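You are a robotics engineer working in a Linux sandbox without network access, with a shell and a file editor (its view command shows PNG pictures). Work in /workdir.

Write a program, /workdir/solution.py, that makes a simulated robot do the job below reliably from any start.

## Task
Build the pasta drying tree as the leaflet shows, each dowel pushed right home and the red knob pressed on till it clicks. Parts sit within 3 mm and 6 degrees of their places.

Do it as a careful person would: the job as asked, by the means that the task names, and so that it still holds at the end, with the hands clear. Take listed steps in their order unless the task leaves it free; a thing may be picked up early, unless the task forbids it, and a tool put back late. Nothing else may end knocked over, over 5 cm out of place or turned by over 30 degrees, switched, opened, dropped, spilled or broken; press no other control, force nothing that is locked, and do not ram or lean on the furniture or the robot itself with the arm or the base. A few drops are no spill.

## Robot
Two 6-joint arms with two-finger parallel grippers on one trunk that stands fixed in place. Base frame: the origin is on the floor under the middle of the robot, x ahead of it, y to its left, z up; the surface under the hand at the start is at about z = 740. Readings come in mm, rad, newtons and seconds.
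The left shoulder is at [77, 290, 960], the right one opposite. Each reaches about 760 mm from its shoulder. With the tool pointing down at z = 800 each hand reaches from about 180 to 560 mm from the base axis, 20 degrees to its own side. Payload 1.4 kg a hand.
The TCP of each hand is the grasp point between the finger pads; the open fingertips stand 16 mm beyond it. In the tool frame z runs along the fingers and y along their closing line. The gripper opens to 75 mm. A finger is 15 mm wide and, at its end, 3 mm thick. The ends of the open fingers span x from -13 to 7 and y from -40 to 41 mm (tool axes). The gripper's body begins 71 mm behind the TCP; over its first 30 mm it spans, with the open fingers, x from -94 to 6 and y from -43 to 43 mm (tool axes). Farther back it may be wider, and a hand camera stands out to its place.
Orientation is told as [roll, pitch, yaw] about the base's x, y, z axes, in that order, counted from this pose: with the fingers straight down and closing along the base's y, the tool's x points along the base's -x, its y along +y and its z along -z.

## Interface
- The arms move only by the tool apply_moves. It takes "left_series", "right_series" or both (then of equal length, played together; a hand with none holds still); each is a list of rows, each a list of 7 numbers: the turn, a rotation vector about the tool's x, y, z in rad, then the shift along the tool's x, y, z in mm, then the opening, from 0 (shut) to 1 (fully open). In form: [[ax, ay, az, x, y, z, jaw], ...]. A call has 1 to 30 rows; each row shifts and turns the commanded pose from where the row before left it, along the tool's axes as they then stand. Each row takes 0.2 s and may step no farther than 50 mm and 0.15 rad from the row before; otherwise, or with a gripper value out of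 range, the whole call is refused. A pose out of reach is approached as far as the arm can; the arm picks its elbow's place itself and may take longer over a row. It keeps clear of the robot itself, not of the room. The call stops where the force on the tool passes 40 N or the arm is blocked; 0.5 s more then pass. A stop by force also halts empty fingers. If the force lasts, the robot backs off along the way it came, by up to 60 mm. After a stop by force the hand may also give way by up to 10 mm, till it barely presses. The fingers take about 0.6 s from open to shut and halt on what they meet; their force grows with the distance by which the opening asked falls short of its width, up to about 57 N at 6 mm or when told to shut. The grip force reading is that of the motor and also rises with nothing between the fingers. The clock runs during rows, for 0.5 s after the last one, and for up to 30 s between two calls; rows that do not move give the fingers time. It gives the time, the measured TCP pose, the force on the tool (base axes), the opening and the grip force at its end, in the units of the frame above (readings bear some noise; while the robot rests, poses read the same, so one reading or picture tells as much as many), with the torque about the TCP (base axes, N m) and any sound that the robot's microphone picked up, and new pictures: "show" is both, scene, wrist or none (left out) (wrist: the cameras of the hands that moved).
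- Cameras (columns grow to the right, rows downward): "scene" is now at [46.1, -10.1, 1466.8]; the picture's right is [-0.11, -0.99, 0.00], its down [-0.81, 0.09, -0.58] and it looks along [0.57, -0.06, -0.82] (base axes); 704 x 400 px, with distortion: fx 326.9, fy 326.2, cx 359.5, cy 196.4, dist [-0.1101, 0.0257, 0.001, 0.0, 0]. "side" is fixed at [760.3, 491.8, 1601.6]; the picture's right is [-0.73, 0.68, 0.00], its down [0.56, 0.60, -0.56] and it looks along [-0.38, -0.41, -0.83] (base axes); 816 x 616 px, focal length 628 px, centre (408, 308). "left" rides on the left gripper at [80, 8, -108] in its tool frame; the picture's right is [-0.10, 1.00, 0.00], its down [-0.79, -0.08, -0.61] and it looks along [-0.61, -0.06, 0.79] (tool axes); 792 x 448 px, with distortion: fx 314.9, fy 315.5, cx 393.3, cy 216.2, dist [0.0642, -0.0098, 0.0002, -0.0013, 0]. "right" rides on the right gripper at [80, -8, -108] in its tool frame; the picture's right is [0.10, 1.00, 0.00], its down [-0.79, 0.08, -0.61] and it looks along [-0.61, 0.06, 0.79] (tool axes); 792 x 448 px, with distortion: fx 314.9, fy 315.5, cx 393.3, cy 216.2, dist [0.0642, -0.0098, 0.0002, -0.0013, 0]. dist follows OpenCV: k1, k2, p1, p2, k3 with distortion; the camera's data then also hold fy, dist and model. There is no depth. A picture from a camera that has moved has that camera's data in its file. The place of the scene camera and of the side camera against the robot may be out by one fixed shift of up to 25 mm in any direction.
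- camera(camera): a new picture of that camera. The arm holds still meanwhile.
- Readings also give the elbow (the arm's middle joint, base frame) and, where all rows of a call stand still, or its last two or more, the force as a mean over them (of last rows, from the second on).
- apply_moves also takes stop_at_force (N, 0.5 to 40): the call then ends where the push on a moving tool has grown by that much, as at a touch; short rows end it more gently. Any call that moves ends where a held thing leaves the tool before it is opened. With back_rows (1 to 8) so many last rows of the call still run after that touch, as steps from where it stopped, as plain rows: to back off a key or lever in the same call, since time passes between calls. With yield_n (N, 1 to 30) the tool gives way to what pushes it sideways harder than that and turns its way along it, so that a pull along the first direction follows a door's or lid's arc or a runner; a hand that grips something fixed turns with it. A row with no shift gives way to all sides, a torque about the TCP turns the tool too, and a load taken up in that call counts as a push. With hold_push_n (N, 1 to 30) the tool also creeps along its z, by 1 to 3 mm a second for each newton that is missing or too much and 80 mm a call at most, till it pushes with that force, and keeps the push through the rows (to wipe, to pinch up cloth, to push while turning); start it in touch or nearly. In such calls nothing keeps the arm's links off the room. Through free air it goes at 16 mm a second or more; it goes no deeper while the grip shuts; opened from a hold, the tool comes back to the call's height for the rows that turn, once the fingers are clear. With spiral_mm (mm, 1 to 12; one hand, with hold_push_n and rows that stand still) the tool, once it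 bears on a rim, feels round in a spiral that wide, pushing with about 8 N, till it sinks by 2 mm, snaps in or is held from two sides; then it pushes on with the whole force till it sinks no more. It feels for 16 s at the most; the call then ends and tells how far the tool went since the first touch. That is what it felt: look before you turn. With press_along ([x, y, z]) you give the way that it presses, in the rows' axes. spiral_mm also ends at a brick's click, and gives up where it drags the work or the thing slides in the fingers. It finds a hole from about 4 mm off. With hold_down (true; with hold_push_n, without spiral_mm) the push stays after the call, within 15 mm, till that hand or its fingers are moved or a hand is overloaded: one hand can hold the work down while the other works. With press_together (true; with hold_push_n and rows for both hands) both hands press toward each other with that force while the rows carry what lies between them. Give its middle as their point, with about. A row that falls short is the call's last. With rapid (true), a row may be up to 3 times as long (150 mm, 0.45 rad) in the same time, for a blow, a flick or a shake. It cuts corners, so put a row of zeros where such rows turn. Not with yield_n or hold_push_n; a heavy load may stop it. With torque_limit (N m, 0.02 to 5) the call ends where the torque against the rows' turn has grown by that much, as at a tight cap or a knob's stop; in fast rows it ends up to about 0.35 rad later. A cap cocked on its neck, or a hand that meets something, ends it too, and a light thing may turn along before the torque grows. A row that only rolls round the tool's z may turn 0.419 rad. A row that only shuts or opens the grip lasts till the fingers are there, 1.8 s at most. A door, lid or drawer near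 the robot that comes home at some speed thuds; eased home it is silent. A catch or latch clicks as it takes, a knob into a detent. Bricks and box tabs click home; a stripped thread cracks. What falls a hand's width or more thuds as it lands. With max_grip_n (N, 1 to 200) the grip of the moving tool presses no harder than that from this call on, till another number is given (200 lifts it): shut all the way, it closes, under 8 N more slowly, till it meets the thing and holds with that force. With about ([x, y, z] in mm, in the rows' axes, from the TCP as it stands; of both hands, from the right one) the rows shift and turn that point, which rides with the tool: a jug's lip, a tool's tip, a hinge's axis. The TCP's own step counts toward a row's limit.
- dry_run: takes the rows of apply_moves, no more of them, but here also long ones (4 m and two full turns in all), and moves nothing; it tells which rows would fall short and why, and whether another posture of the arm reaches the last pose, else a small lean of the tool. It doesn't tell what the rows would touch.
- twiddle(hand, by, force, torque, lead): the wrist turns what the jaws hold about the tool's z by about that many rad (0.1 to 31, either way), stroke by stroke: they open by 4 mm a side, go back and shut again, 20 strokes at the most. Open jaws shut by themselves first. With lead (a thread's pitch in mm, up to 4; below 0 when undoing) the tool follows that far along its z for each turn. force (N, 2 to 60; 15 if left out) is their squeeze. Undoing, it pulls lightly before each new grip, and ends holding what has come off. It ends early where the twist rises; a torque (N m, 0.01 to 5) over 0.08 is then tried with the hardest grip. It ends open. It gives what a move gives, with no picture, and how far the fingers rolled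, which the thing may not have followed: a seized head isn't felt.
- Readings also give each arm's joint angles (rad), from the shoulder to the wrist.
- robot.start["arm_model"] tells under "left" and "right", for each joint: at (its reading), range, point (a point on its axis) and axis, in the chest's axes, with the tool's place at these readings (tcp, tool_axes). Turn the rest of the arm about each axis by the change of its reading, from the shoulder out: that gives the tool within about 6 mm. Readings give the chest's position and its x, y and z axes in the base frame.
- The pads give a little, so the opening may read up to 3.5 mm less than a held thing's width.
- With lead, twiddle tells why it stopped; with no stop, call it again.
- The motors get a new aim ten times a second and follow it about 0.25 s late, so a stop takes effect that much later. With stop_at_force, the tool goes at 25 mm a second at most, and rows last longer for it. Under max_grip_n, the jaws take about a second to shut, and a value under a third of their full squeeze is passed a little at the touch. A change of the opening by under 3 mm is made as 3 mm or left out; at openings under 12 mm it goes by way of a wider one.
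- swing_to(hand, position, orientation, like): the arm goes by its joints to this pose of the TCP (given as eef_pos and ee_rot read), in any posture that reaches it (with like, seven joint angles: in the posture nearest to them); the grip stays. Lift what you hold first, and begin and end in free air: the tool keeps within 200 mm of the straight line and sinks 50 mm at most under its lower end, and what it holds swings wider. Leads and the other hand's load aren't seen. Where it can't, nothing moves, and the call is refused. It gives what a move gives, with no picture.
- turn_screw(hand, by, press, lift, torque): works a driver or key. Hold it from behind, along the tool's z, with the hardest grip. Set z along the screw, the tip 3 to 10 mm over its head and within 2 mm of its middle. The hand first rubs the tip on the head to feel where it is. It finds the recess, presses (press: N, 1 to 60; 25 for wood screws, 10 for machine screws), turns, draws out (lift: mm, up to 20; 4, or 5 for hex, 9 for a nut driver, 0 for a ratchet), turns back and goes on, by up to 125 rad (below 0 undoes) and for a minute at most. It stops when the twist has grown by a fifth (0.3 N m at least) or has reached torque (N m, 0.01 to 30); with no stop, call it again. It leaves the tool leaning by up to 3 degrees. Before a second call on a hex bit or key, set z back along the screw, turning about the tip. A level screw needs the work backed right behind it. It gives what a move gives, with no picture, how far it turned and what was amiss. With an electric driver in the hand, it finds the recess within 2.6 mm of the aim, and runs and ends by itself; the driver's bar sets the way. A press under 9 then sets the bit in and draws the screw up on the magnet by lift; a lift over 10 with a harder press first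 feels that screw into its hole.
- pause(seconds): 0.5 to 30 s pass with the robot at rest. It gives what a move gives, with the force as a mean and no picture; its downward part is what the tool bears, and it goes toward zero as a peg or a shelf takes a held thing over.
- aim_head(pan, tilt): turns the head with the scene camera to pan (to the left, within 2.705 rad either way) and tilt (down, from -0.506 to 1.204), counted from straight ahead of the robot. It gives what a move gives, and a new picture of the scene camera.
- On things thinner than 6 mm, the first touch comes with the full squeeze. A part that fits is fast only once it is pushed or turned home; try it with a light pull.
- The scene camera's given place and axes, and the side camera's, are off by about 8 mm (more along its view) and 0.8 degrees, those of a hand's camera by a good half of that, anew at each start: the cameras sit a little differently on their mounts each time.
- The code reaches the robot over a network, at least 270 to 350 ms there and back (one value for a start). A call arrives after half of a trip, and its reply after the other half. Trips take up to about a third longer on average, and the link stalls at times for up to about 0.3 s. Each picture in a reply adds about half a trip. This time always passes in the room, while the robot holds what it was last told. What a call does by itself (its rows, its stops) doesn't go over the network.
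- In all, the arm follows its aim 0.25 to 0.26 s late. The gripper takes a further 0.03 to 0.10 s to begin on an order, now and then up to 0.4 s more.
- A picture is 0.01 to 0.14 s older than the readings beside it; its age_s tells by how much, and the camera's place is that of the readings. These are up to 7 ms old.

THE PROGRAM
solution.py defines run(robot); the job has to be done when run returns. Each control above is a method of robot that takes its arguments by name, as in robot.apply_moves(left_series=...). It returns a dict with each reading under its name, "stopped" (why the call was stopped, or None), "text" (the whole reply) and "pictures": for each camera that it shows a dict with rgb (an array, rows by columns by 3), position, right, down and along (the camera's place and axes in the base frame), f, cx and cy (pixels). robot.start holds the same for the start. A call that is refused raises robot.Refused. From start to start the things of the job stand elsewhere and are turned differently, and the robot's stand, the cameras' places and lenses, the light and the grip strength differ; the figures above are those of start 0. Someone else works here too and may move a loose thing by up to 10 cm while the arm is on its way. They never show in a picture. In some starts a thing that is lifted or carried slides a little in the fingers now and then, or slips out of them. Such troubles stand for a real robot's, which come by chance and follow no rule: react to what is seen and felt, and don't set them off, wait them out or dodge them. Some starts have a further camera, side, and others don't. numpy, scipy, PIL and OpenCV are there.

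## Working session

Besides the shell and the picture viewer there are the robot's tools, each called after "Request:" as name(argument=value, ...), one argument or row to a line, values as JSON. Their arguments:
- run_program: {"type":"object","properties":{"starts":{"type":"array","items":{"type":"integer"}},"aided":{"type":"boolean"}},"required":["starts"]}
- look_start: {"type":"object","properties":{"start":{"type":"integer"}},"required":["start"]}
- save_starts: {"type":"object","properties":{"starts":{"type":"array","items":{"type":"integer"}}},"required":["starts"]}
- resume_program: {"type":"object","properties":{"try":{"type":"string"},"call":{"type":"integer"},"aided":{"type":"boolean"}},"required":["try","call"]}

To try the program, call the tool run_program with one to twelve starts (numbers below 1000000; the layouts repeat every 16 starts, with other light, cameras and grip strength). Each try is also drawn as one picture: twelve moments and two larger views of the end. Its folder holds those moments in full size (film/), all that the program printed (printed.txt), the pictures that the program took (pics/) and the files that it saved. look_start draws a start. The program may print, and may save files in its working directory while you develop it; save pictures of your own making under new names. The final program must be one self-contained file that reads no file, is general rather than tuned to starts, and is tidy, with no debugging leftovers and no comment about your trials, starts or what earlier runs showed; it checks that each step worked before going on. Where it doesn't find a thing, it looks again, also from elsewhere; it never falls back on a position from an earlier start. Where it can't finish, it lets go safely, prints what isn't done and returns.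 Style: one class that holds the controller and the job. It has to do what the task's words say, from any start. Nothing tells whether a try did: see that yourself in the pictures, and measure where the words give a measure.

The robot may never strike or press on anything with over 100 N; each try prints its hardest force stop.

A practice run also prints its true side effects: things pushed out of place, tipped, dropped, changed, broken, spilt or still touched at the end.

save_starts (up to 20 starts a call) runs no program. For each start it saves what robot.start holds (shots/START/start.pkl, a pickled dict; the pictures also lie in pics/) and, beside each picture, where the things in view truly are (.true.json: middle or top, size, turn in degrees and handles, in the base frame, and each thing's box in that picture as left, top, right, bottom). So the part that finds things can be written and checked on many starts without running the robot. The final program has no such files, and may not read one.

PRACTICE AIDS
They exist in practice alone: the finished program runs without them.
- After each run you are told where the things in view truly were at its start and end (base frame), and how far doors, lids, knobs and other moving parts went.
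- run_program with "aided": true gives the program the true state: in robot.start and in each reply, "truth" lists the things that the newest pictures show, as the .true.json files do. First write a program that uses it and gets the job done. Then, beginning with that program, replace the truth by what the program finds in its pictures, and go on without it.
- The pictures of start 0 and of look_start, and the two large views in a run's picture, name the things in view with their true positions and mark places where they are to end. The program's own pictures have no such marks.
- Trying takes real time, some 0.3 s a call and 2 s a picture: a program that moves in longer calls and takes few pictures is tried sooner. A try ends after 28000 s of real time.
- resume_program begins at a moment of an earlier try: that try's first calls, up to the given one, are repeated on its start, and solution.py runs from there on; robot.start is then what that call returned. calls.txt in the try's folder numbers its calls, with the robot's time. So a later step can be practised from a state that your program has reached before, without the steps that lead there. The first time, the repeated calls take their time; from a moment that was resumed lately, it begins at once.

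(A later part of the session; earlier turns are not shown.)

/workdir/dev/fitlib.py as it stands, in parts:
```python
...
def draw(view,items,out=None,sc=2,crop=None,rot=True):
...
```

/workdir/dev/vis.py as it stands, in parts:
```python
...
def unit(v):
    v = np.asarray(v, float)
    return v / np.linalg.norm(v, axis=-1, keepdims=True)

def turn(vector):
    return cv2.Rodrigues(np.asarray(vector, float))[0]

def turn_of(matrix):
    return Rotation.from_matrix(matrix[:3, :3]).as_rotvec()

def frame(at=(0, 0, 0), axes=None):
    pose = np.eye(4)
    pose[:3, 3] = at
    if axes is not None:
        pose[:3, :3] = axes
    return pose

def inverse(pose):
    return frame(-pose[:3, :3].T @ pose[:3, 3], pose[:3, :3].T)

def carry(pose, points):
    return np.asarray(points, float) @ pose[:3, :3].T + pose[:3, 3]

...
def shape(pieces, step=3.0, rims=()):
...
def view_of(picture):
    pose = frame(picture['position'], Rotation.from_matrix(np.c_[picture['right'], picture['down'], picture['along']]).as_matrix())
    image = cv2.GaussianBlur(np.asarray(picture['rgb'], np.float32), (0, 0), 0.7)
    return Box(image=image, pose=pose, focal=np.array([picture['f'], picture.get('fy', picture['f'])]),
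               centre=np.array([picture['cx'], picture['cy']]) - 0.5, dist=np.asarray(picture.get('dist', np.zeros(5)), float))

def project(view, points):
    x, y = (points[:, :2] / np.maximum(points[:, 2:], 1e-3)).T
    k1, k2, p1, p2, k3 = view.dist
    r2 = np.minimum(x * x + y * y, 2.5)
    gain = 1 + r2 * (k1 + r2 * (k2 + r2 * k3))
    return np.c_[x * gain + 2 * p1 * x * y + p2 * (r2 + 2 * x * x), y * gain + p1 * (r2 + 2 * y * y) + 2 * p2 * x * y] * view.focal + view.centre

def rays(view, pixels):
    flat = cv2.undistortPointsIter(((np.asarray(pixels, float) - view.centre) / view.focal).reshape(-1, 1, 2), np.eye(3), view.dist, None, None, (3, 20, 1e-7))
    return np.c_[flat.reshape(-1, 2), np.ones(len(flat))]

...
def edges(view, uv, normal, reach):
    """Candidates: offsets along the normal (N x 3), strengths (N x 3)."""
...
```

Request:
run_program(
  starts=[0,2,7,10],
  aided=true,
)

```text
start 0: the program ran to its end; ended at 81 s after 31 calls; force stops 0; side effects: none; picture: runs/006_start0/film.png
truly, at the start (base frame, mm): pegged foot bar middle [366.0, -9.0, 768.0], turned 108.0 degrees; cross bar middle [535.0, -22.0, 755.0], turned -167.0 degrees; plain post middle [387.0, -403.0, 800.0], turned 62.0 degrees; drilled post middle [453.0, -247.0, 828.0], turned -32.0 degrees; dowel middle [279.0, 247.0, 761.0], turned -74.0 degrees; dowel middle [317.0, 259.0, 761.0], turned -74.0 degrees; dowel middle [356.0, 270.0, 761.0], turned -74.0 degrees; dowel middle [394.0, 281.0, 761.0], turned -74.0 degrees; dowel middle [433.0, 292.0, 761.0], turned -74.0 degrees; dowel middle [471.0, 304.0, 761.0], turned -74.0 degrees; dowel middle [509.0, 315.0, 761.0], turned -74.0 degrees; dowel middle [548.0, 326.0, 761.0], turned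 -74.0 degrees; top knob middle [312.0, -445.0, 758.0], turned -168.0 degrees; dowel rest middle [413.0, 287.0, 751.0], turned -74.0 degrees
truly, at the end (base frame, mm): pegged foot bar middle [366.0, -9.0, 768.0], turned 108.0 degrees; cross bar middle [535.0, -22.0, 755.0], turned -167.0 degrees; plain post middle [387.0, -403.0, 800.0], turned 62.0 degrees; drilled post middle [453.0, -247.0, 828.0], turned -32.0 degrees; dowel middle [279.0, 247.0, 761.0], turned -74.0 degrees; dowel middle [317.0, 259.0, 761.0], turned -74.0 degrees; dowel middle [356.0, 270.0, 761.0], turned -74.0 degrees; dowel middle [394.0, 281.0, 761.0], turned -74.0 degrees; dowel middle [433.0, 292.0, 761.0], turned -74.0 degrees; dowel middle [471.0, 304.0, 761.0], turned -74.0 degrees; dowel middle [509.0, 315.0, 761.0], turned -74.0 degrees; dowel middle [548.0, 326.0, 761.0], turned -74.0 degrees; top knob middle [312.0, -445.0, 758.0], turned -168.0 degrees; dowel rest middle [413.0, 287.0, 751.0], turned -74.0 degrees

start 2: the program ran to its end; ended at 95 s after 31 calls; force stops 0; side effects: none; picture: runs/006_start2/film.png
truly, at the start (base frame, mm): pegged foot bar middle [437.0, -69.0, 768.0], turned -46.0 degrees; cross bar middle [250.0, -438.0, 755.0], turned 145.0 degrees; plain post middle [260.0, 64.0, 800.0], turned 20.0 degrees; drilled post middle [299.0, -237.0, 828.0], turned 173.0 degrees; dowel middle [211.0, 246.0, 761.0], turned -94.0 degrees; dowel middle [251.0, 243.0, 761.0], turned -94.0 degrees; dowel middle [291.0, 241.0, 761.0], turned -94.0 degrees; dowel middle [330.0, 238.0, 761.0], turned -94.0 degrees; dowel middle [370.0, 235.0, 761.0], turned -94.0 degrees; dowel middle [410.0, 232.0, 761.0], turned -94.0 degrees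; dowel middle [450.0, 229.0, 761.0], turned -94.0 degrees; dowel middle [490.0, 226.0, 761.0], turned -94.0 degrees; top knob middle [213.0, -96.0, 758.0], turned 90.0 degrees; dowel rest middle [350.0, 236.0, 751.0], turned -94.0 degrees
truly, at the end (base frame, mm): pegged foot bar middle [437.0, -69.0, 768.0], turned -46.0 degrees; cross bar middle [250.0, -438.0, 755.0], turned 145.0 degrees; plain post middle [260.0, 64.0, 800.0], turned 20.0 degrees; drilled post middle [299.0, -237.0, 828.0], turned 173.0 degrees; dowel middle [211.0, 246.0, 761.0], turned -94.0 degrees; dowel middle [251.0, 243.0, 761.0], turned -94.0 degrees; dowel middle [291.0, 241.0, 761.0], turned -94.0 degrees; dowel middle [330.0, 238.0, 761.0], turned -94.0 degrees; dowel middle [370.0, 235.0, 761.0], turned -94.0 degrees; dowel middle [410.0, 232.0, 761.0], turned -94.0 degrees; dowel middle [450.0, 229.0, 761.0], turned -94.0 degrees; dowel middle [490.0, 226.0, 761.0], turned -94.0 degrees; top knob middle [213.0, -96.0, 758.0], turned 90.0 degrees; dowel rest middle [350.0, 236.0, 751.0], turned -94.0 degrees

start 7: the program ran to its end; ended at 99 s after 31 calls; force stops 0; side effects: none; picture: runs/006_start7/film.png
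truly, at the start (base frame, mm): pegged foot bar middle [445.0, 172.0, 768.0], turned -161.0 degrees; cross bar middle [511.0, -222.0, 755.0], turned -117.0 degrees; plain post middle [289.0, 24.0, 800.0], turned -126.0 degrees; drilled post middle [236.0, -247.0, 828.0], turned -137.0 degrees; dowel middle [233.0, 371.0, 761.0], turned -94.0 degrees; dowel middle [272.0, 368.0, 761.0], turned -94.0 degrees; dowel middle [312.0, 366.0, 761.0], turned -94.0 degrees; dowel middle [352.0, 363.0, 761.0], turned -94.0 degrees; dowel middle [392.0, 360.0, 761.0], turned -94.0 degrees; dowel middle [432.0, 358.0, 761.0], turned -94.0 degrees; dowel middle [472.0, 355.0, 761.0], turned -94.0 degrees; dowel middle [512.0, 353.0, 761.0], turned -94.0 degrees; top knob middle [360.0, -371.0, 758.0], turned 38.0 degrees; dowel rest middle [372.0, 362.0, 751.0], turned -94.0 degrees
truly, at the end (base frame, mm): pegged foot bar middle [445.0, 172.0, 768.0], turned -161.0 degrees; cross bar middle [511.0, -222.0, 755.0], turned -117.0 degrees; plain post middle [289.0, 24.0, 800.0], turned -126.0 degrees; drilled post middle [236.0, -247.0, 828.0], turned -137.0 degrees; dowel middle [233.0, 371.0, 761.0], turned -94.0 degrees; dowel middle [272.0, 368.0, 761.0], turned -94.0 degrees; dowel middle [312.0, 366.0, 761.0], turned -94.0 degrees; dowel middle [352.0, 363.0, 761.0], turned -94.0 degrees; dowel middle [392.0, 360.0, 761.0], turned -94.0 degrees; dowel middle [432.0, 358.0, 761.0], turned -94.0 degrees; dowel middle [472.0, 355.0, 761.0], turned -94.0 degrees; dowel middle [512.0, 353.0, 761.0], turned -94.0 degrees; top knob middle [360.0, -371.0, 758.0], turned 38.0 degrees; dowel rest middle [372.0, 362.0, 751.0], turned -94.0 degrees

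start 10: the program ran to its end; ended at 89 s after 31 calls; force stops 0; side effects: none; picture: runs/006_start10/film.png
truly, at the start (base frame, mm): pegged foot bar middle [610.0, 108.0, 768.0], turned -162.0 degrees; cross bar middle [456.0, -114.0, 755.0], turned -153.0 degrees; plain post middle [400.0, 165.0, 800.0], turned -64.0 degrees; drilled post middle [269.0, -208.0, 828.0], turned -80.0 degrees; dowel middle [325.0, 392.0, 761.0], turned -103.0 degrees; dowel middle [364.0, 382.0, 761.0], turned -103.0 degrees; dowel middle [403.0, 373.0, 761.0], turned -103.0 degrees; dowel middle [442.0, 364.0, 761.0], turned -103.0 degrees; dowel middle [481.0, 355.0, 761.0], turned -103.0 degrees; dowel middle [520.0, 345.0, 761.0], turned -103.0 degrees; dowel middle [559.0, 336.0, 761.0], turned -103.0 degrees; dowel middle [597.0, 327.0, 761.0], turned -103.0 degrees; top knob middle [364.0, -323.0, 758.0], turned -161.0 degrees; dowel rest middle [461.0, 359.0, 751.0], turned -103.0 degrees
truly, at the end (base frame, mm): pegged foot bar middle [610.0, 108.0, 768.0], turned -162.0 degrees; cross bar middle [456.0, -114.0, 755.0], turned -153.0 degrees; plain post middle [400.0, 165.0, 800.0], turned -64.0 degrees; drilled post middle [269.0, -208.0, 828.0], turned -80.0 degrees; dowel middle [325.0, 392.0, 761.0], turned -103.0 degrees; dowel middle [364.0, 382.0, 761.0], turned -103.0 degrees; dowel middle [403.0, 373.0, 761.0], turned -103.0 degrees; dowel middle [442.0, 364.0, 761.0], turned -103.0 degrees; dowel middle [481.0, 355.0, 761.0], turned -103.0 degrees; dowel middle [520.0, 345.0, 761.0], turned -103.0 degrees; dowel middle [559.0, 336.0, 761.0], turned -103.0 degrees; dowel middle [597.0, 327.0, 761.0], turned -103.0 degrees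; top knob middle [364.0, -323.0, 758.0], turned -161.0 degrees; dowel rest middle [461.0, 359.0, 751.0], turned -103.0 degrees; ribbed roller middle [287.0, -785.0, 766.0], turned -90.0 degrees; smooth roller middle [352.0, -785.0, 766.0], turned -90.0 degrees
```

```bash
cd /workdir; ls runs; cat runs/*_start2/notes.txt | cut -c1-150
```

```text
002_start1
003_start12
004_start12
005_start12
006_start0
006_start10
006_start2
006_start7
 left [ 200.  480. 1000.] err [-1.7 -1.6 -0.8] [ 0.02  0.12 -0.03] None [-0.2 -1.3 -1.8] [0.04 0.02 0.03] t 2.7
 right [ 200. -480. 1000.] err [-1.   4.6 -0.4] [-0.09  0.57 -0.16] None [-0.4  2.9 -1.8] [-0.02 -0.02  0.  ] t 5.5
cal left [ 418.45   24.76 1011.7 ] err [1.35 2.04 2.9 ] [ 0.06 -0.28  0.4 ] None [-0.3  1.4 -0.5] [ 0.   -0.01  0.01] t 12.5
cal left [ 281.82   90.   1011.44] err [ 1.88 -1.7   1.96] [-0.25  0.   -0.43] None [ 0.6 -0.2  0.9] [-0.05  0.06  0.02] t 15.2
cal left [ 285.46  -78.75 1008.14] err [0.54 3.45 1.76] [-0.31 -0.59  0.1 ] None [-1.1  0.9 -1.5] [ 0.   -0.04 -0.01] t 17.6
cal left [254.84 -84.25 987.46] err [ 0.66  0.15 -2.16] [ 0.16  0.23 -0.05] None [ 0.1 -0.3  0.2] [ 0.01 -0.02 -0.01] t 19.4
cal left [417.5   47.02 975.98] err [ 0.1  -0.52  1.32] [-0.31 -0.1   0.29] None [-0.7  0.2 -0.4] [-0.01  0.    0.07] t 22.0
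cal left [ 263.75   86.6  1019.44] err [ 2.05 -0.1   0.56] [-0.15  0.06 -0.01] None [ 0.9 -0.3  0. ] [0.03 0.   0.  ] t 25.2
cal left [399.36   0.62 977.61] err [2.04 1.48 1.99] [-0.19 -0.26  0.41] None [-0.6  0.5  0.1] [ 0.01 -0.02  0.  ] t 29.9
cal left [402.88 152.98 990.13] err [-1.38 -0.98 -1.43] [ 0.2   0.24 -0.33] None [0.8 0.  0.5] [ 0.02  0.02 -0.01] t 32.7
cal left [261.08  49.78 998.26] err [-0.18  1.72  0.54] [-0.4  -0.25  0.37] None [-0.1  0.4 -0.4] [ 0.03  0.   -0.02] t 35.1
cal left [ 280.03  162.86 1009.48] err [ 1.47 -0.66  0.72] [ 0.15 -0.28 -0.29] None [ 0.4 -0.7  0.7] [0.02 0.01 0.  ] t 38.8
cal left [ 257.48  100.81 1022.91] err [ 1.32 -0.11  1.79] [-0.34  0.    0.64] None [ 1.3 -0.2  0.3] [-0.04 -0.02  0.01] t 43.8
cal left [ 311.82   78.34 1001.43] err [-0.72  0.16  2.67] [-0.21 -0.29 -0.07] None [-0.9  0.5 -0.7] [ 0.01  0.04 -0.01] t 48.8
 left [300. 250. 990.] err [-1.4  1.3 -0.1] [0.11 0.06 0.14] None [ 0.9 -1.9  0.8] [ 0.04 -0.06  0.08] t 50.7
 left [ 200.  480. 1000.] err [-1.6 -2.   0.4] [-0.15  0.27  0.08] None [ 0.1 -1.3 -2. ] [ 0.   -0.02  0.05] t 52.9
cal right [ 372.68 -146.34 1023.69] err [ 0.92  0.14 -0.49] [ 0.11 -0.17 -0.36] None [-1.1 -0.8 -1.1] [0.03 0.02 0.01] t 56.5
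cal right [ 330.89 -296.91 1000.  ] err [1.21 0.61 0.7 ] [ 0.33 -0.1   0.5 ] None [ 0.5 -0.1  0.3] [-0.02 -0.01 -0.01] t 59.7
cal right [ 232.11 -306.86 1028.65] err [ 1.09 -0.54  2.45] [-0.12 -0.1  -0.33] None [-0.3  0.1 -0.2] [-0.05  0.02  0.  ] t 63.1
cal right [ 401.16 -153.45 1017.36] err [ 1.44 -3.35 -0.06] [-0.12 -0.18 -0.33] None [-3.1 -1.3 -3.1] [ 0.02 -0.04  0.03] t 65.7
cal right [ 348.14 -169.48 1029.74] err [ 0.46 -1.02 -0.94] [-0.45  0.43  0.45] None [1.  0.8 0.1] [-0.02  0.03  0.01] t 69.2
cal right [ 253.66 -260.17  975.95] err [-0.46  0.07  2.25] [-0.26  0.23 -0.3 ] None [1.3 0.8 0.5] [-0.03  0.    0.  ] t 71.8
cal right [ 291.01 -287.41 1029.06] err [-1.31  1.31 -1.56] [-0.13  0.01 -0.14] None [-0.4  0.9 -0.7] [-0.03 -0.01 -0.02] t 73.6
cal right [ 295.85 -178.89  990.76] err [ 1.25 -1.11 -0.96] [-0.31 -0.23  0.09] None [-0.9 -0.1 -1. ] [-0.02 -0.04  0.01] t 76.1
cal right [ 353.17 -333.06 1011.49] err [-1.37  0.06  0.61] [-0.15 -0.09  0.39] None [-0.9  0.5 -0.3] [ 0.02 -0.04  0.04] t 79.5
cal right [ 286.55 -144.52  987.22] err [ 0.15 -1.38  0.08] [-0.12  0.26 -0.18] None [-0.4  0.3  0. ] [-0.04 -0.03  0.  ] t 85.0
cal right [ 286.13 -130.89 1028.34] err [-0.53 -1.31 -0.64] [ 0.09  0.23 -0.4 ] None [-0.5 -0.9  0.1] [-0.03  0.01 -0.01] t 87.2
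cal right [ 222.87 -106.07  998.47] err [0.13 0.07 0.63] [-0.31  0.31  0.17] None [ 0.2 -0.5  1. ] [-0.01 -0.01  0.02] t 89.4
 right [ 300. -250.  990.] err [-1.3  0.2 -0.1] [-0.    0.06  0.17] None [-1.4  0.7 -0.3] [-0.01 -0.04  0.04] t 92.3
 right [ 200. -480. 1000.] err [1.1 0.8 1.4] [-0.04  0.33 -0.11] None [-0.3  2.4 -0.5] [-0.01  0.04 -0.04] t 94.5
```

```bash
cd /workdir/dev; cat > t.py <<'E'
from fitlib import *
log=pickle.load(open('/workdir/runs/006_start10/log.pkl','rb'))
L=[r for r in log if r['tag']=='cal' and 'left' in r['pictures']]
R=[r for r in log if r['tag']=='cal' and 'right' in r['pictures']]
def f(r,h):
    im=r['pictures'][h]['rgb']; print(r[h+'_finger_gap'])
    im=(255*(im/255.)**0.6).astype(np.uint8)
    im=cv2.resize(im[150:448,130:690],None,fx=1.7,fy=1.7,interpolation=cv2.INTER_CUBIC)
    return im
cv2.imwrite('/tmp/m.png',np.vstack([np.hstack([f(L[4],'left'),f(R[4],'right')]),np.hstack([f(L[7],'left'),f(R[6],'right')])])[...,::-1])
E
python3 t.py
```

```text
74.9
75.0
11.8
38.0
```

View /tmp/m.png

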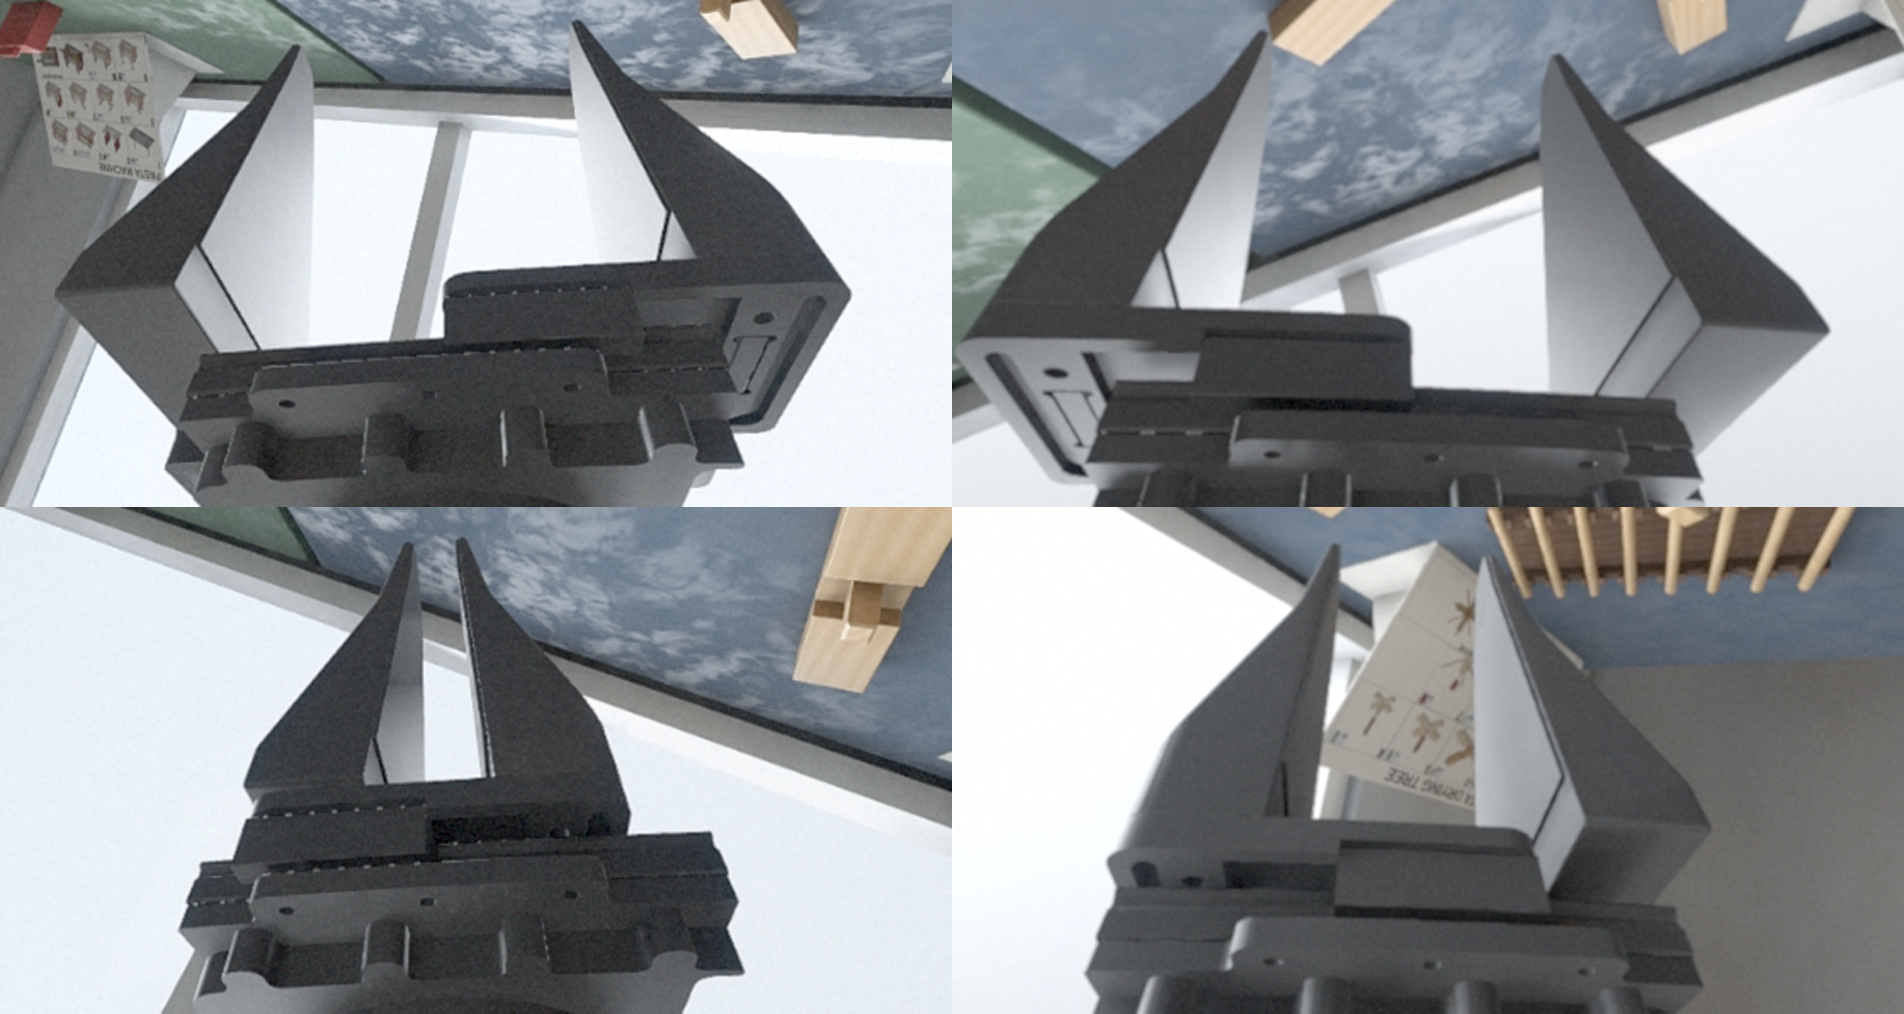

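```bash
cd /workdir/dev; cat > fingerfit.py <<'E'
from fitlib import *
from scipy.optimize import least_squares
import glob
def tool(st,h): return frame(st[h+'_eef_pos'],Rotation.from_euler('xyz',st[h+'_ee_rot']).as_matrix()@np.diag([-1.,1,-1]))
data=[]
for s in range(16):
    st=pickle.load(open(f'/workdir/shots/{s}/start.pkl','rb'))
    for h in('left','right'): data.append((s,h,view_of(st['pictures'][h]),st[h+'_finger_gap'],tool(st,h)))
for s in (0,2,7,10):
    for r in pickle.load(open(f'/workdir/runs/006_start{s}/log.pkl','rb')):
        if r['tag']=='cal':
            for h,p in r['pictures'].items(): data.append((s,h,view_of(p),r[h+'_finger_gap'],tool(r,h)))
MOUNT={}
for h in('left','right'):
    ms=np.array([inverse(d[4])@d[2].pose for d in data if d[1]==h])
    MOUNT[h]=frame(ms[:,:3,3].mean(0),Rotation.from_matrix(ms[:,:3,:3]).mean().as_matrix()); print(h,MOUNT[h][:3,3],ms[32//2:,:3,3].std(0),np.round(turn_of(MOUNT[h]),4).tolist())
if __name__=='__main__':
    v=[d for d in data if d[0]==10 and d[1]=='left'][5][2]; C=MOUNT['left']
    def ray(u,w): return C[:3,:3]@rays(v,[[u/1.7+130,w/1.7+150]])[0]
    def ony(u,w,y): r=ray(u,w); return C[:3,3]+r*(y-C[1,3])/r[1]
    for n,(u,w,y) in dict(tipA=(298,46,-37.5),baseA=(176,287,-37.5),b1=(311,75,-37.5),b2=(309,340,-37.5),tipB=(575,20,37.5),baseB=(696,260,37.5),c1=(570,50,37.5),c2=(598,262,37.5)).items(): print(n,ony(u,w,y))
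    a,b=ony(298,46,-37.5),ony(176,287,-37.5); n=np.cross(b-a,[0,1,0])
    for u,w in((292,46),(256,92),(90,247),(57,295),(582,20),(620,72),(775,187),(850,292),(446,278)):
        r=ray(u,w); print(u,w,C[:3,3]+r*((a-C[:3,3])@n)/(r@n))
E
python3 fingerfit.py
```

```text
left [  79.07    8.2  -108.45] [0.71 1.02 0.27] [-0.4967, -0.5473, 1.6022]
right [  79.81   -7.91 -108.47] [0.29 0.36 0.16] [-0.5339, -0.4841, 1.4156]
tipA [ 10.63 -37.5   13.32]
baseA [ 14.65 -37.5  -61.23]
b1 [ -0.39 -37.5   16.16]
b2 [-42.37 -37.5  -37.46]
tipB [ 2.59 37.5  28.8 ]
baseB [ 11.33  37.5  -59.76]
c1 [-10.2   37.5   33.48]
c2 [-47.7   37.5  -16.44]
292 46 [ 10.62 -39.15  13.61]
256 92 [ 11.8  -42.09  -8.24]
90 247 [ 14.16 -55.24 -52.09]
57 295 [ 14.64 -54.9  -60.96]
582 20 [10.59 36.13 14.11]
620 72 [ 12.02  38.85 -12.3 ]
775 187 [ 14.01  52.43 -49.23]
850 292 [ 15.02  52.01 -67.96]
446 278 [ 14.75   1.79 -62.97]
```

```bash
cd /workdir/dev; cat > t.py <<'E'
from fingerfit import *
# vertices: x, dy, z
V=np.array([[7,0,17.],[13,0,-61],[-8,0,20],[-45,0,-27],[7,1.5,16],[9,3.2,-8],[12.3,16,-50],[13,16,-63]])
SEG=[(0,1,.04,.85),(2,3,.08,.85),(4,5,.1,.9),(5,6,.05,.95),(6,7,.15,.8)]
def pts(V,gap,h):
    P=[];T=[];I=[]
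    for side in(-1,1):
        for k,(a,b,f0,f1) in enumerate(SEG):
            n={0:24,1:16,2:8,3:18,4:6}[k]
            f=np.linspace(f0,f1,n)[:,None]
            p=V[a]+(V[b]-V[a])*f; t=np.tile(V[b]-V[a],(n,1))
            p[:,1]=side*(p[:,1]+gap/2); t[:,1]*=side
            if k==1 and gap<30: continue
            P.append(p);T.append(unit(t));I+= [(k,side*(1 if h=='left' else -1))]*n
    return np.vstack(P),np.vstack(T),np.array(I)
def proj(v,C,P,T):
    B=inverse(C);uv=project(v,carry(B,P));al=unit(project(v,carry(B,P+.2*T))-uv)
    return uv,np.c_[-al[:,1],al[:,0]]
keys=sorted({(d[0],d[1]) for d in data}); X={}
for key in keys:
    ds=[d for d in data if (d[0],d[1])==key and d[3]>70][:3]
    g=np.arange(-10.5,11,1.5);G=np.array(np.meshgrid(g,g,g)).reshape(3,-1).T;sc=0
    for s,h,v,gap,_ in ds:
        P,T,I=pts(V,gap,h);uv,nr=proj(v,MOUNT[h],P,T)
        im=np.log(v.image+15); gx=cv2.Sobel(im,-1,1,0);gy=cv2.Sobel(im,-1,0,1)
        UV=project(v,carry(inverse(MOUNT[h]),(P[None]-G[:,None]).reshape(-1,3))).reshape(len(G),-1,2).astype(np.float32)
        m=np.zeros(UV.shape[:2])
        for o in(-2,-1,0,1,2):
            U=(UV+o*nr[None]).astype(np.float32)
            a=cv2.remap(gx,U[...,0],U[...,1],cv2.INTER_LINEAR);b=cv2.remap(gy,U[...,0],U[...,1],cv2.INTER_LINEAR)
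            m=np.maximum(m,np.linalg.norm(a*nr[None,:,:1]+b*nr[None,:,1:],axis=2))
        sc=sc+np.minimum(m,1.0).mean(1)
    X[key]=np.r_[G[np.argmax(sc)],0,0,0]
def cam(key,x): M=MOUNT[key[1]]; return frame(M[:3,3]+x[:3],turn(x[3:])@M[:3,:3])
free=np.ones(V.shape,bool); free[:4,1]=False; V0=V.copy()
for it,(reach,sig) in enumerate([(8,4),(6,3),(5,2),(4,1.2),(3,.8),(3,.6),(2,.5),(2,.4)]):
    nv=free.sum();N=nv+6*len(keys);H=np.zeros((N,N));b=np.zeros(N);res=[];II=[]
    for s,h,v,gap,_ in data:
        key=(s,h);P,T,I=pts(V,gap,h);C=cam(key,X[key]);uv,nr=proj(v,C,P,T)
        off,st=edges(v,uv,nr,reach);k=np.argmax(np.minimum(st,25)*np.exp(-off**2/(8*sig**2)),1);o=off[np.arange(len(k)),k];ss=st[np.arange(len(k)),k]
        w=np.clip(ss/10-0.3,0,1)/(1+(o/sig)**2)**2/max(sig,.5)**2*(0.25 if s in(0,2,7,10) else 1)
        Jm=np.zeros((len(P),N))
        for j,(a,c) in enumerate(np.argwhere(free)):
            W=V.copy();W[a,c]+=.01;Jm[:,j]=np.sum((project(v,carry(inverse(C),pts(W,gap,h)[0]))-uv)*nr,1)/.01
        for j in range(6):
            e=.01 if j<3 else 1e-4;x=X[key].copy();x[j]+=e
            Jm[:,nv+6*keys.index(key)+j]=np.sum((project(v,carry(inverse(cam(key,x)),P))-uv)*nr,1)/e
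        H+=Jm.T@(Jm*w[:,None]);b+=Jm.T@(w*o);res.append(np.c_[o,ss,I])
    pw=np.r_[np.full(nv,1/5.**2),np.tile([1/4.**2]*3+[1/.007**2]*3,len(keys))]
    cur=np.r_[(V-V0)[free],np.concatenate([X[k] for k in keys])]
    d=np.linalg.solve(H+np.diag(pw),b-pw*cur);V[free]+=d[:nv]
    for i,k in enumerate(keys): X[k]=X[k]+d[nv+6*i:nv+6*i+6]
    res=np.vstack(res);print(it,np.median(np.abs(res[:,0])))
print(V)
for k in range(5):
    for sd in(-1,1):
        m=(res[:,2]==k)&(res[:,3]==sd)&(res[:,1]>8);print(k,sd,m.sum(),np.percentile(res[m,0],[10,50,90]))
A=np.array([X[k] for k in keys]);A[:,3:]=np.degrees(A[:,3:])
for k,a in zip(keys,A):print(k,a)
print(A.mean(0),A.std(0))
pickle.dump({k:cam(k,X[k]) for k in keys},open('mounts.pkl','wb'))
ims=[]
for i in (0,3,4,9,14,32+3,32+14,32+40,32+61):
    s,h,v,gap,_=data[i];P,T,I=pts(V,gap,h);ims.append(draw(v,[(proj(v,cam((s,h),X[(s,h)]),P,T)[0],(255,0,255))],sc=1,crop=(90,150,720,420),rot=False))
cv2.imwrite('/tmp/m.png',np.vstack([np.hstack(ims[i:i+3]) for i in (0,3,6)])[...,::-1])
E
time python3 t.py; cp t.py fingerfit2.py
```

```text
left [  79.07    8.2  -108.45] [0.71 1.02 0.27] [-0.4967, -0.5473, 1.6022]
right [  79.81   -7.91 -108.47] [0.29 0.36 0.16] [-0.5339, -0.4841, 1.4156]
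0 2.1749966517090797
1 1.041505491361022
2 0.5633719079196453
3 0.41863830387592316
4 0.35790231078863144
5 0.3269663155078888
6 0.3076641708612442
7 0.2976098656654358
[[  4.89   0.    16.79]
 [ 12.66   0.   -61.02]
 [ -4.49   0.    17.51]
 [-39.23   0.   -31.09]
 [  6.31   2.18  16.12]
 [  6.36   7.4  -12.84]
 [  6.47  22.58 -49.17]
 [ 14.57  17.73 -62.67]]
0 -1 2356 [-1.05  0.02  1.03]
0 1 2036 [-1.13 -0.    1.11]
1 -1 1554 [-0.56  0.04  0.67]
1 1 1493 [-0.89  0.01  0.95]
2 -1 989 [-0.31 -0.02  0.3 ]
2 1 1003 [-0.54 -0.01  0.48]
3 -1 2192 [-0.28  0.01  0.3 ]
3 1 2254 [-0.33  0.01  0.42]
4 -1 516 [-1.36 -0.06  1.31]
4 1 470 [-1.42 -0.06  1.15]
(0, 'left') [ 2.47  2.08 -5.09  0.21 -0.02  0.08]
(0, 'right') [ 2.3  -1.38  0.51  0.01  0.21 -0.13]
(1, 'left') [ 1.39  1.74 -0.52 -0.38  0.15 -1.05]
(1, 'right') [-5.39  1.36  2.02  0.3  -0.45  0.53]
(2, 'left') [-4.1   6.15 10.93  0.19 -0.07  0.25]
(2, 'right') [-2.74 -1.74 -2.11 -0.43  0.03  0.2 ]
(3, 'left') [ 1.97  2.3   1.71 -0.62 -0.01 -0.8 ]
(3, 'right') [-5.41  2.63  4.11  0.62  0.09  0.02]
(4, 'left') [-0.83 -2.91  1.91 -0.15  0.2  -0.57]
(4, 'right') [3.29 0.84 4.22 0.15 0.51 0.22]
(5, 'left') [ 2.87  0.5  -4.73  0.01  0.37 -0.17]
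(5, 'right') [ 2.04 -0.39 -3.14  0.55 -0.51  0.09]
(6, 'left') [-4.83 -2.72  0.37  0.12  0.34 -0.48]
(6, 'right') [-1.51  0.21  0.68 -0.14  0.04  0.3 ]
(7, 'left') [-1.39  3.91  2.61 -0.06 -0.15  0.16]
(7, 'right') [ 4.1   2.45  1.47 -0.58  0.05 -0.3 ]
(8, 'left') [ 5.48  0.46 -6.37 -0.11 -0.18 -0.7 ]
(8, 'right') [-0.48 -0.1  -2.35  0.52 -0.11  0.58]
(9, 'left') [ 6.22 -3.42 -6.49 -0.31  0.43 -0.55]
(9, 'right') [ 2.01  4.89 -0.74  0.21 -0.18  0.15]
(10, 'left') [ 0.75  2.1  -8.21 -0.19 -0.26  0.03]
(10, 'right') [-1.02 -4.21  0.3  -0.64 -0.45 -0.04]
(11, 'left') [ 0.12 -0.14 -0.81  0.04  0.03 -0.43]
(11, 'right') [ 5.84 -0.21  0.1   0.28  0.15  0.61]
(12, 'left') [-3.28 -3.27  0.53  0.01  0.58 -0.3 ]
(12, 'right') [ 0.69  0.89 -5.45  0.21 -0.04  0.52]
(13, 'left') [ 2.81 -5.08  4.24 -0.21  0.44 -0.36]
(13, 'right') [ 2.47 -4.61 -3.77  0.14 -0.15  1.1 ]
(14, 'left') [-4.05 -0.04  6.81 -0.21 -0.19 -0.84]
(14, 'right') [0.68 2.44 2.22 0.3  0.11 0.24]
(15, 'left') [-4.5   2.12  5.04 -0.42 -0.58 -0.57]
(15, 'right') [-7.51 -2.76  6.65  0.19 -0.27  0.91]
[ 0.02  0.13  0.21 -0.01  0.   -0.04] [3.52 2.72 4.24 0.33 0.29 0.51]
real	0m15.937s
user	0m27.588s
sys	0m1.241s
```

View /tmp/m.png

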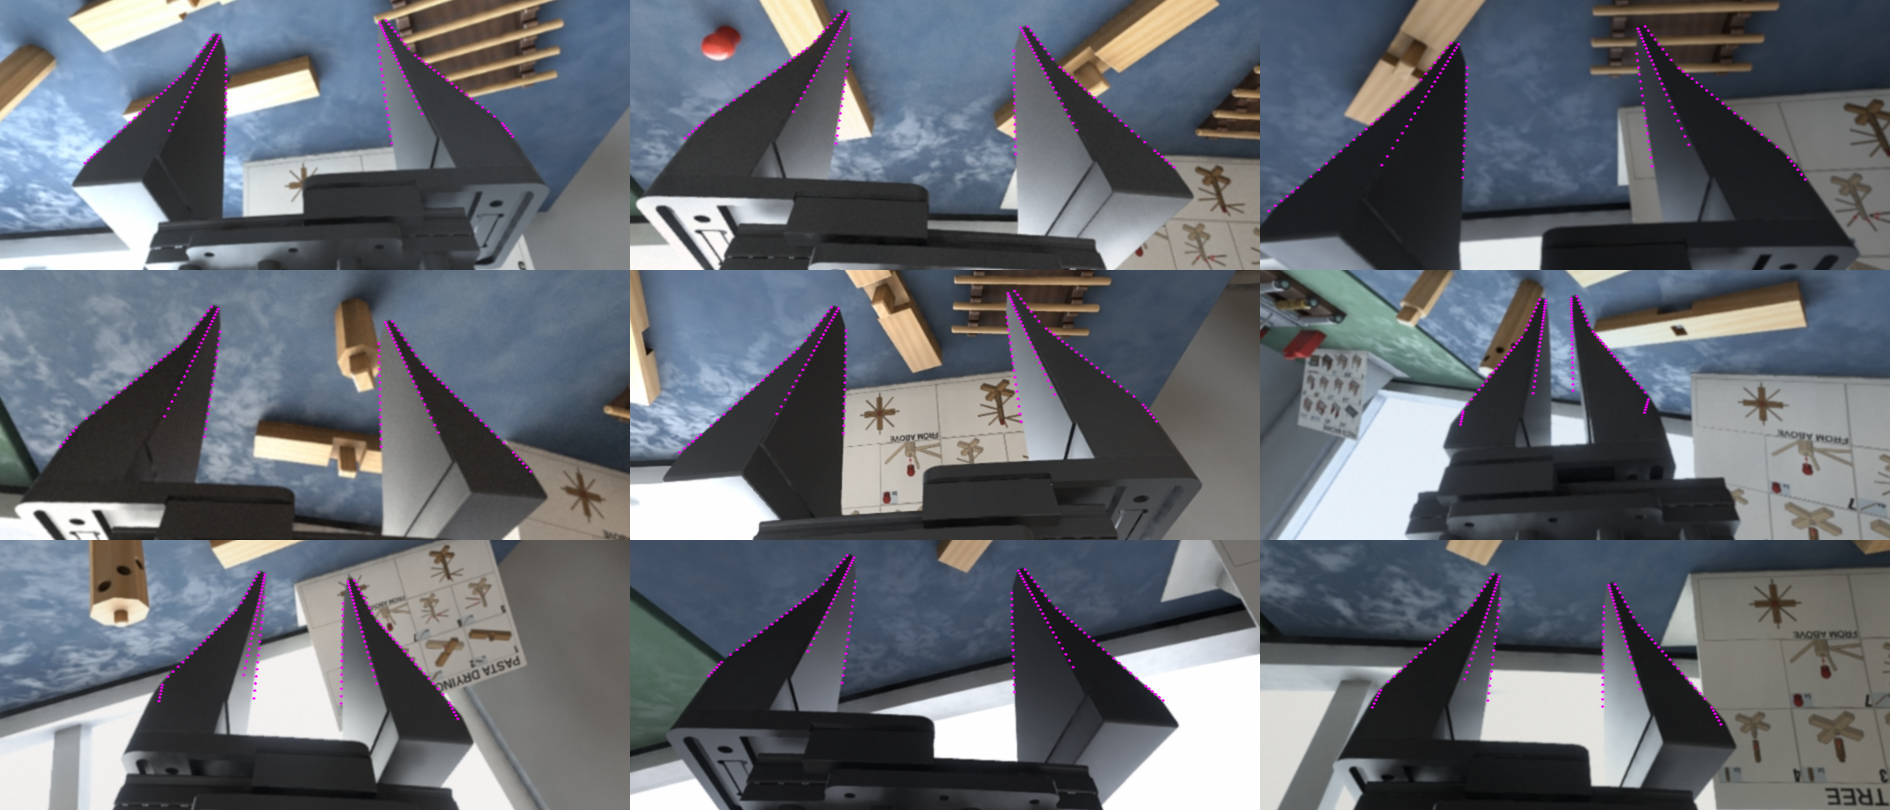

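```bash
cd /workdir/dev; sed -i 's/^V=np.array.*/V=np.array([[6.3,0.3,17.],[6.3,2,-61],[-4.5,0,17.5],[-39,0,-31],[6.3,2.2,16],[6.3,7.4,-12.8],[6.4,22.6,-49],[6.4,24,-63]])/; s/free\[:4,1\]=False; //; s/(0,1,.04,.85)/(0,1,.04,.8)/' fingerfit2.py; sed -i 's/^for k,a in zip(keys,A):print(k,a)/for k,a in list(zip(keys,A))[:6]:print(k,a)/' fingerfit2.py; python3 fingerfit2.py
```

```text
left [  79.07    8.2  -108.45] [0.71 1.02 0.27] [-0.4967, -0.5473, 1.6022]
right [  79.81   -7.91 -108.47] [0.29 0.36 0.16] [-0.5339, -0.4841, 1.4156]
0 1.3759082593023777
1 0.4779006103053689
2 0.331630602478981
3 0.2832667976617813
4 0.24555934965610504
5 0.21528339385986328
6 0.20290782302618027
7 0.19415941834449768
[[  6.24  -0.87  16.93]
 [  6.44   3.73 -60.89]
 [ -3.02  -0.54  16.13]
 [-42.8    1.54 -27.44]
 [  6.09   2.34  16.03]
 [  6.21   7.52 -12.95]
 [  6.55  23.59 -51.95]
 [ 10.3   21.55 -60.93]]
0 -1 2551 [-0.42  0.02  0.37]
0 1 2577 [-0.51  0.01  0.51]
1 -1 1557 [-0.49  0.03  0.58]
1 1 1533 [-0.49  0.02  0.5 ]
2 -1 987 [-0.26 -0.01  0.21]
2 1 1005 [-0.54 -0.03  0.51]
3 -1 2190 [-0.31 -0.02  0.27]
3 1 2247 [-0.37 -0.02  0.38]
4 -1 559 [-1.45  0.07  1.46]
4 1 532 [-1.75 -0.22  1.66]
(0, 'left') [ 2.78  2.01 -5.82  0.17 -0.05  0.04]
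(0, 'right') [ 2.78 -0.75 -0.17  0.14  0.09  0.12]
(1, 'left') [ 1.42  3.42 -0.69 -0.14  0.06 -0.45]
(1, 'right') [-5.87 -0.03  2.31  0.06 -0.32  0.03]
(2, 'left') [-4.28  6.01 10.81  0.1   0.03  0.21]
(2, 'right') [-2.57 -1.5  -2.65 -0.35  0.03  0.29]
[-0.03  0.06 -0.02 -0.03 -0.   -0.06] [3.68 2.98 4.34 0.25 0.28 0.23]
```

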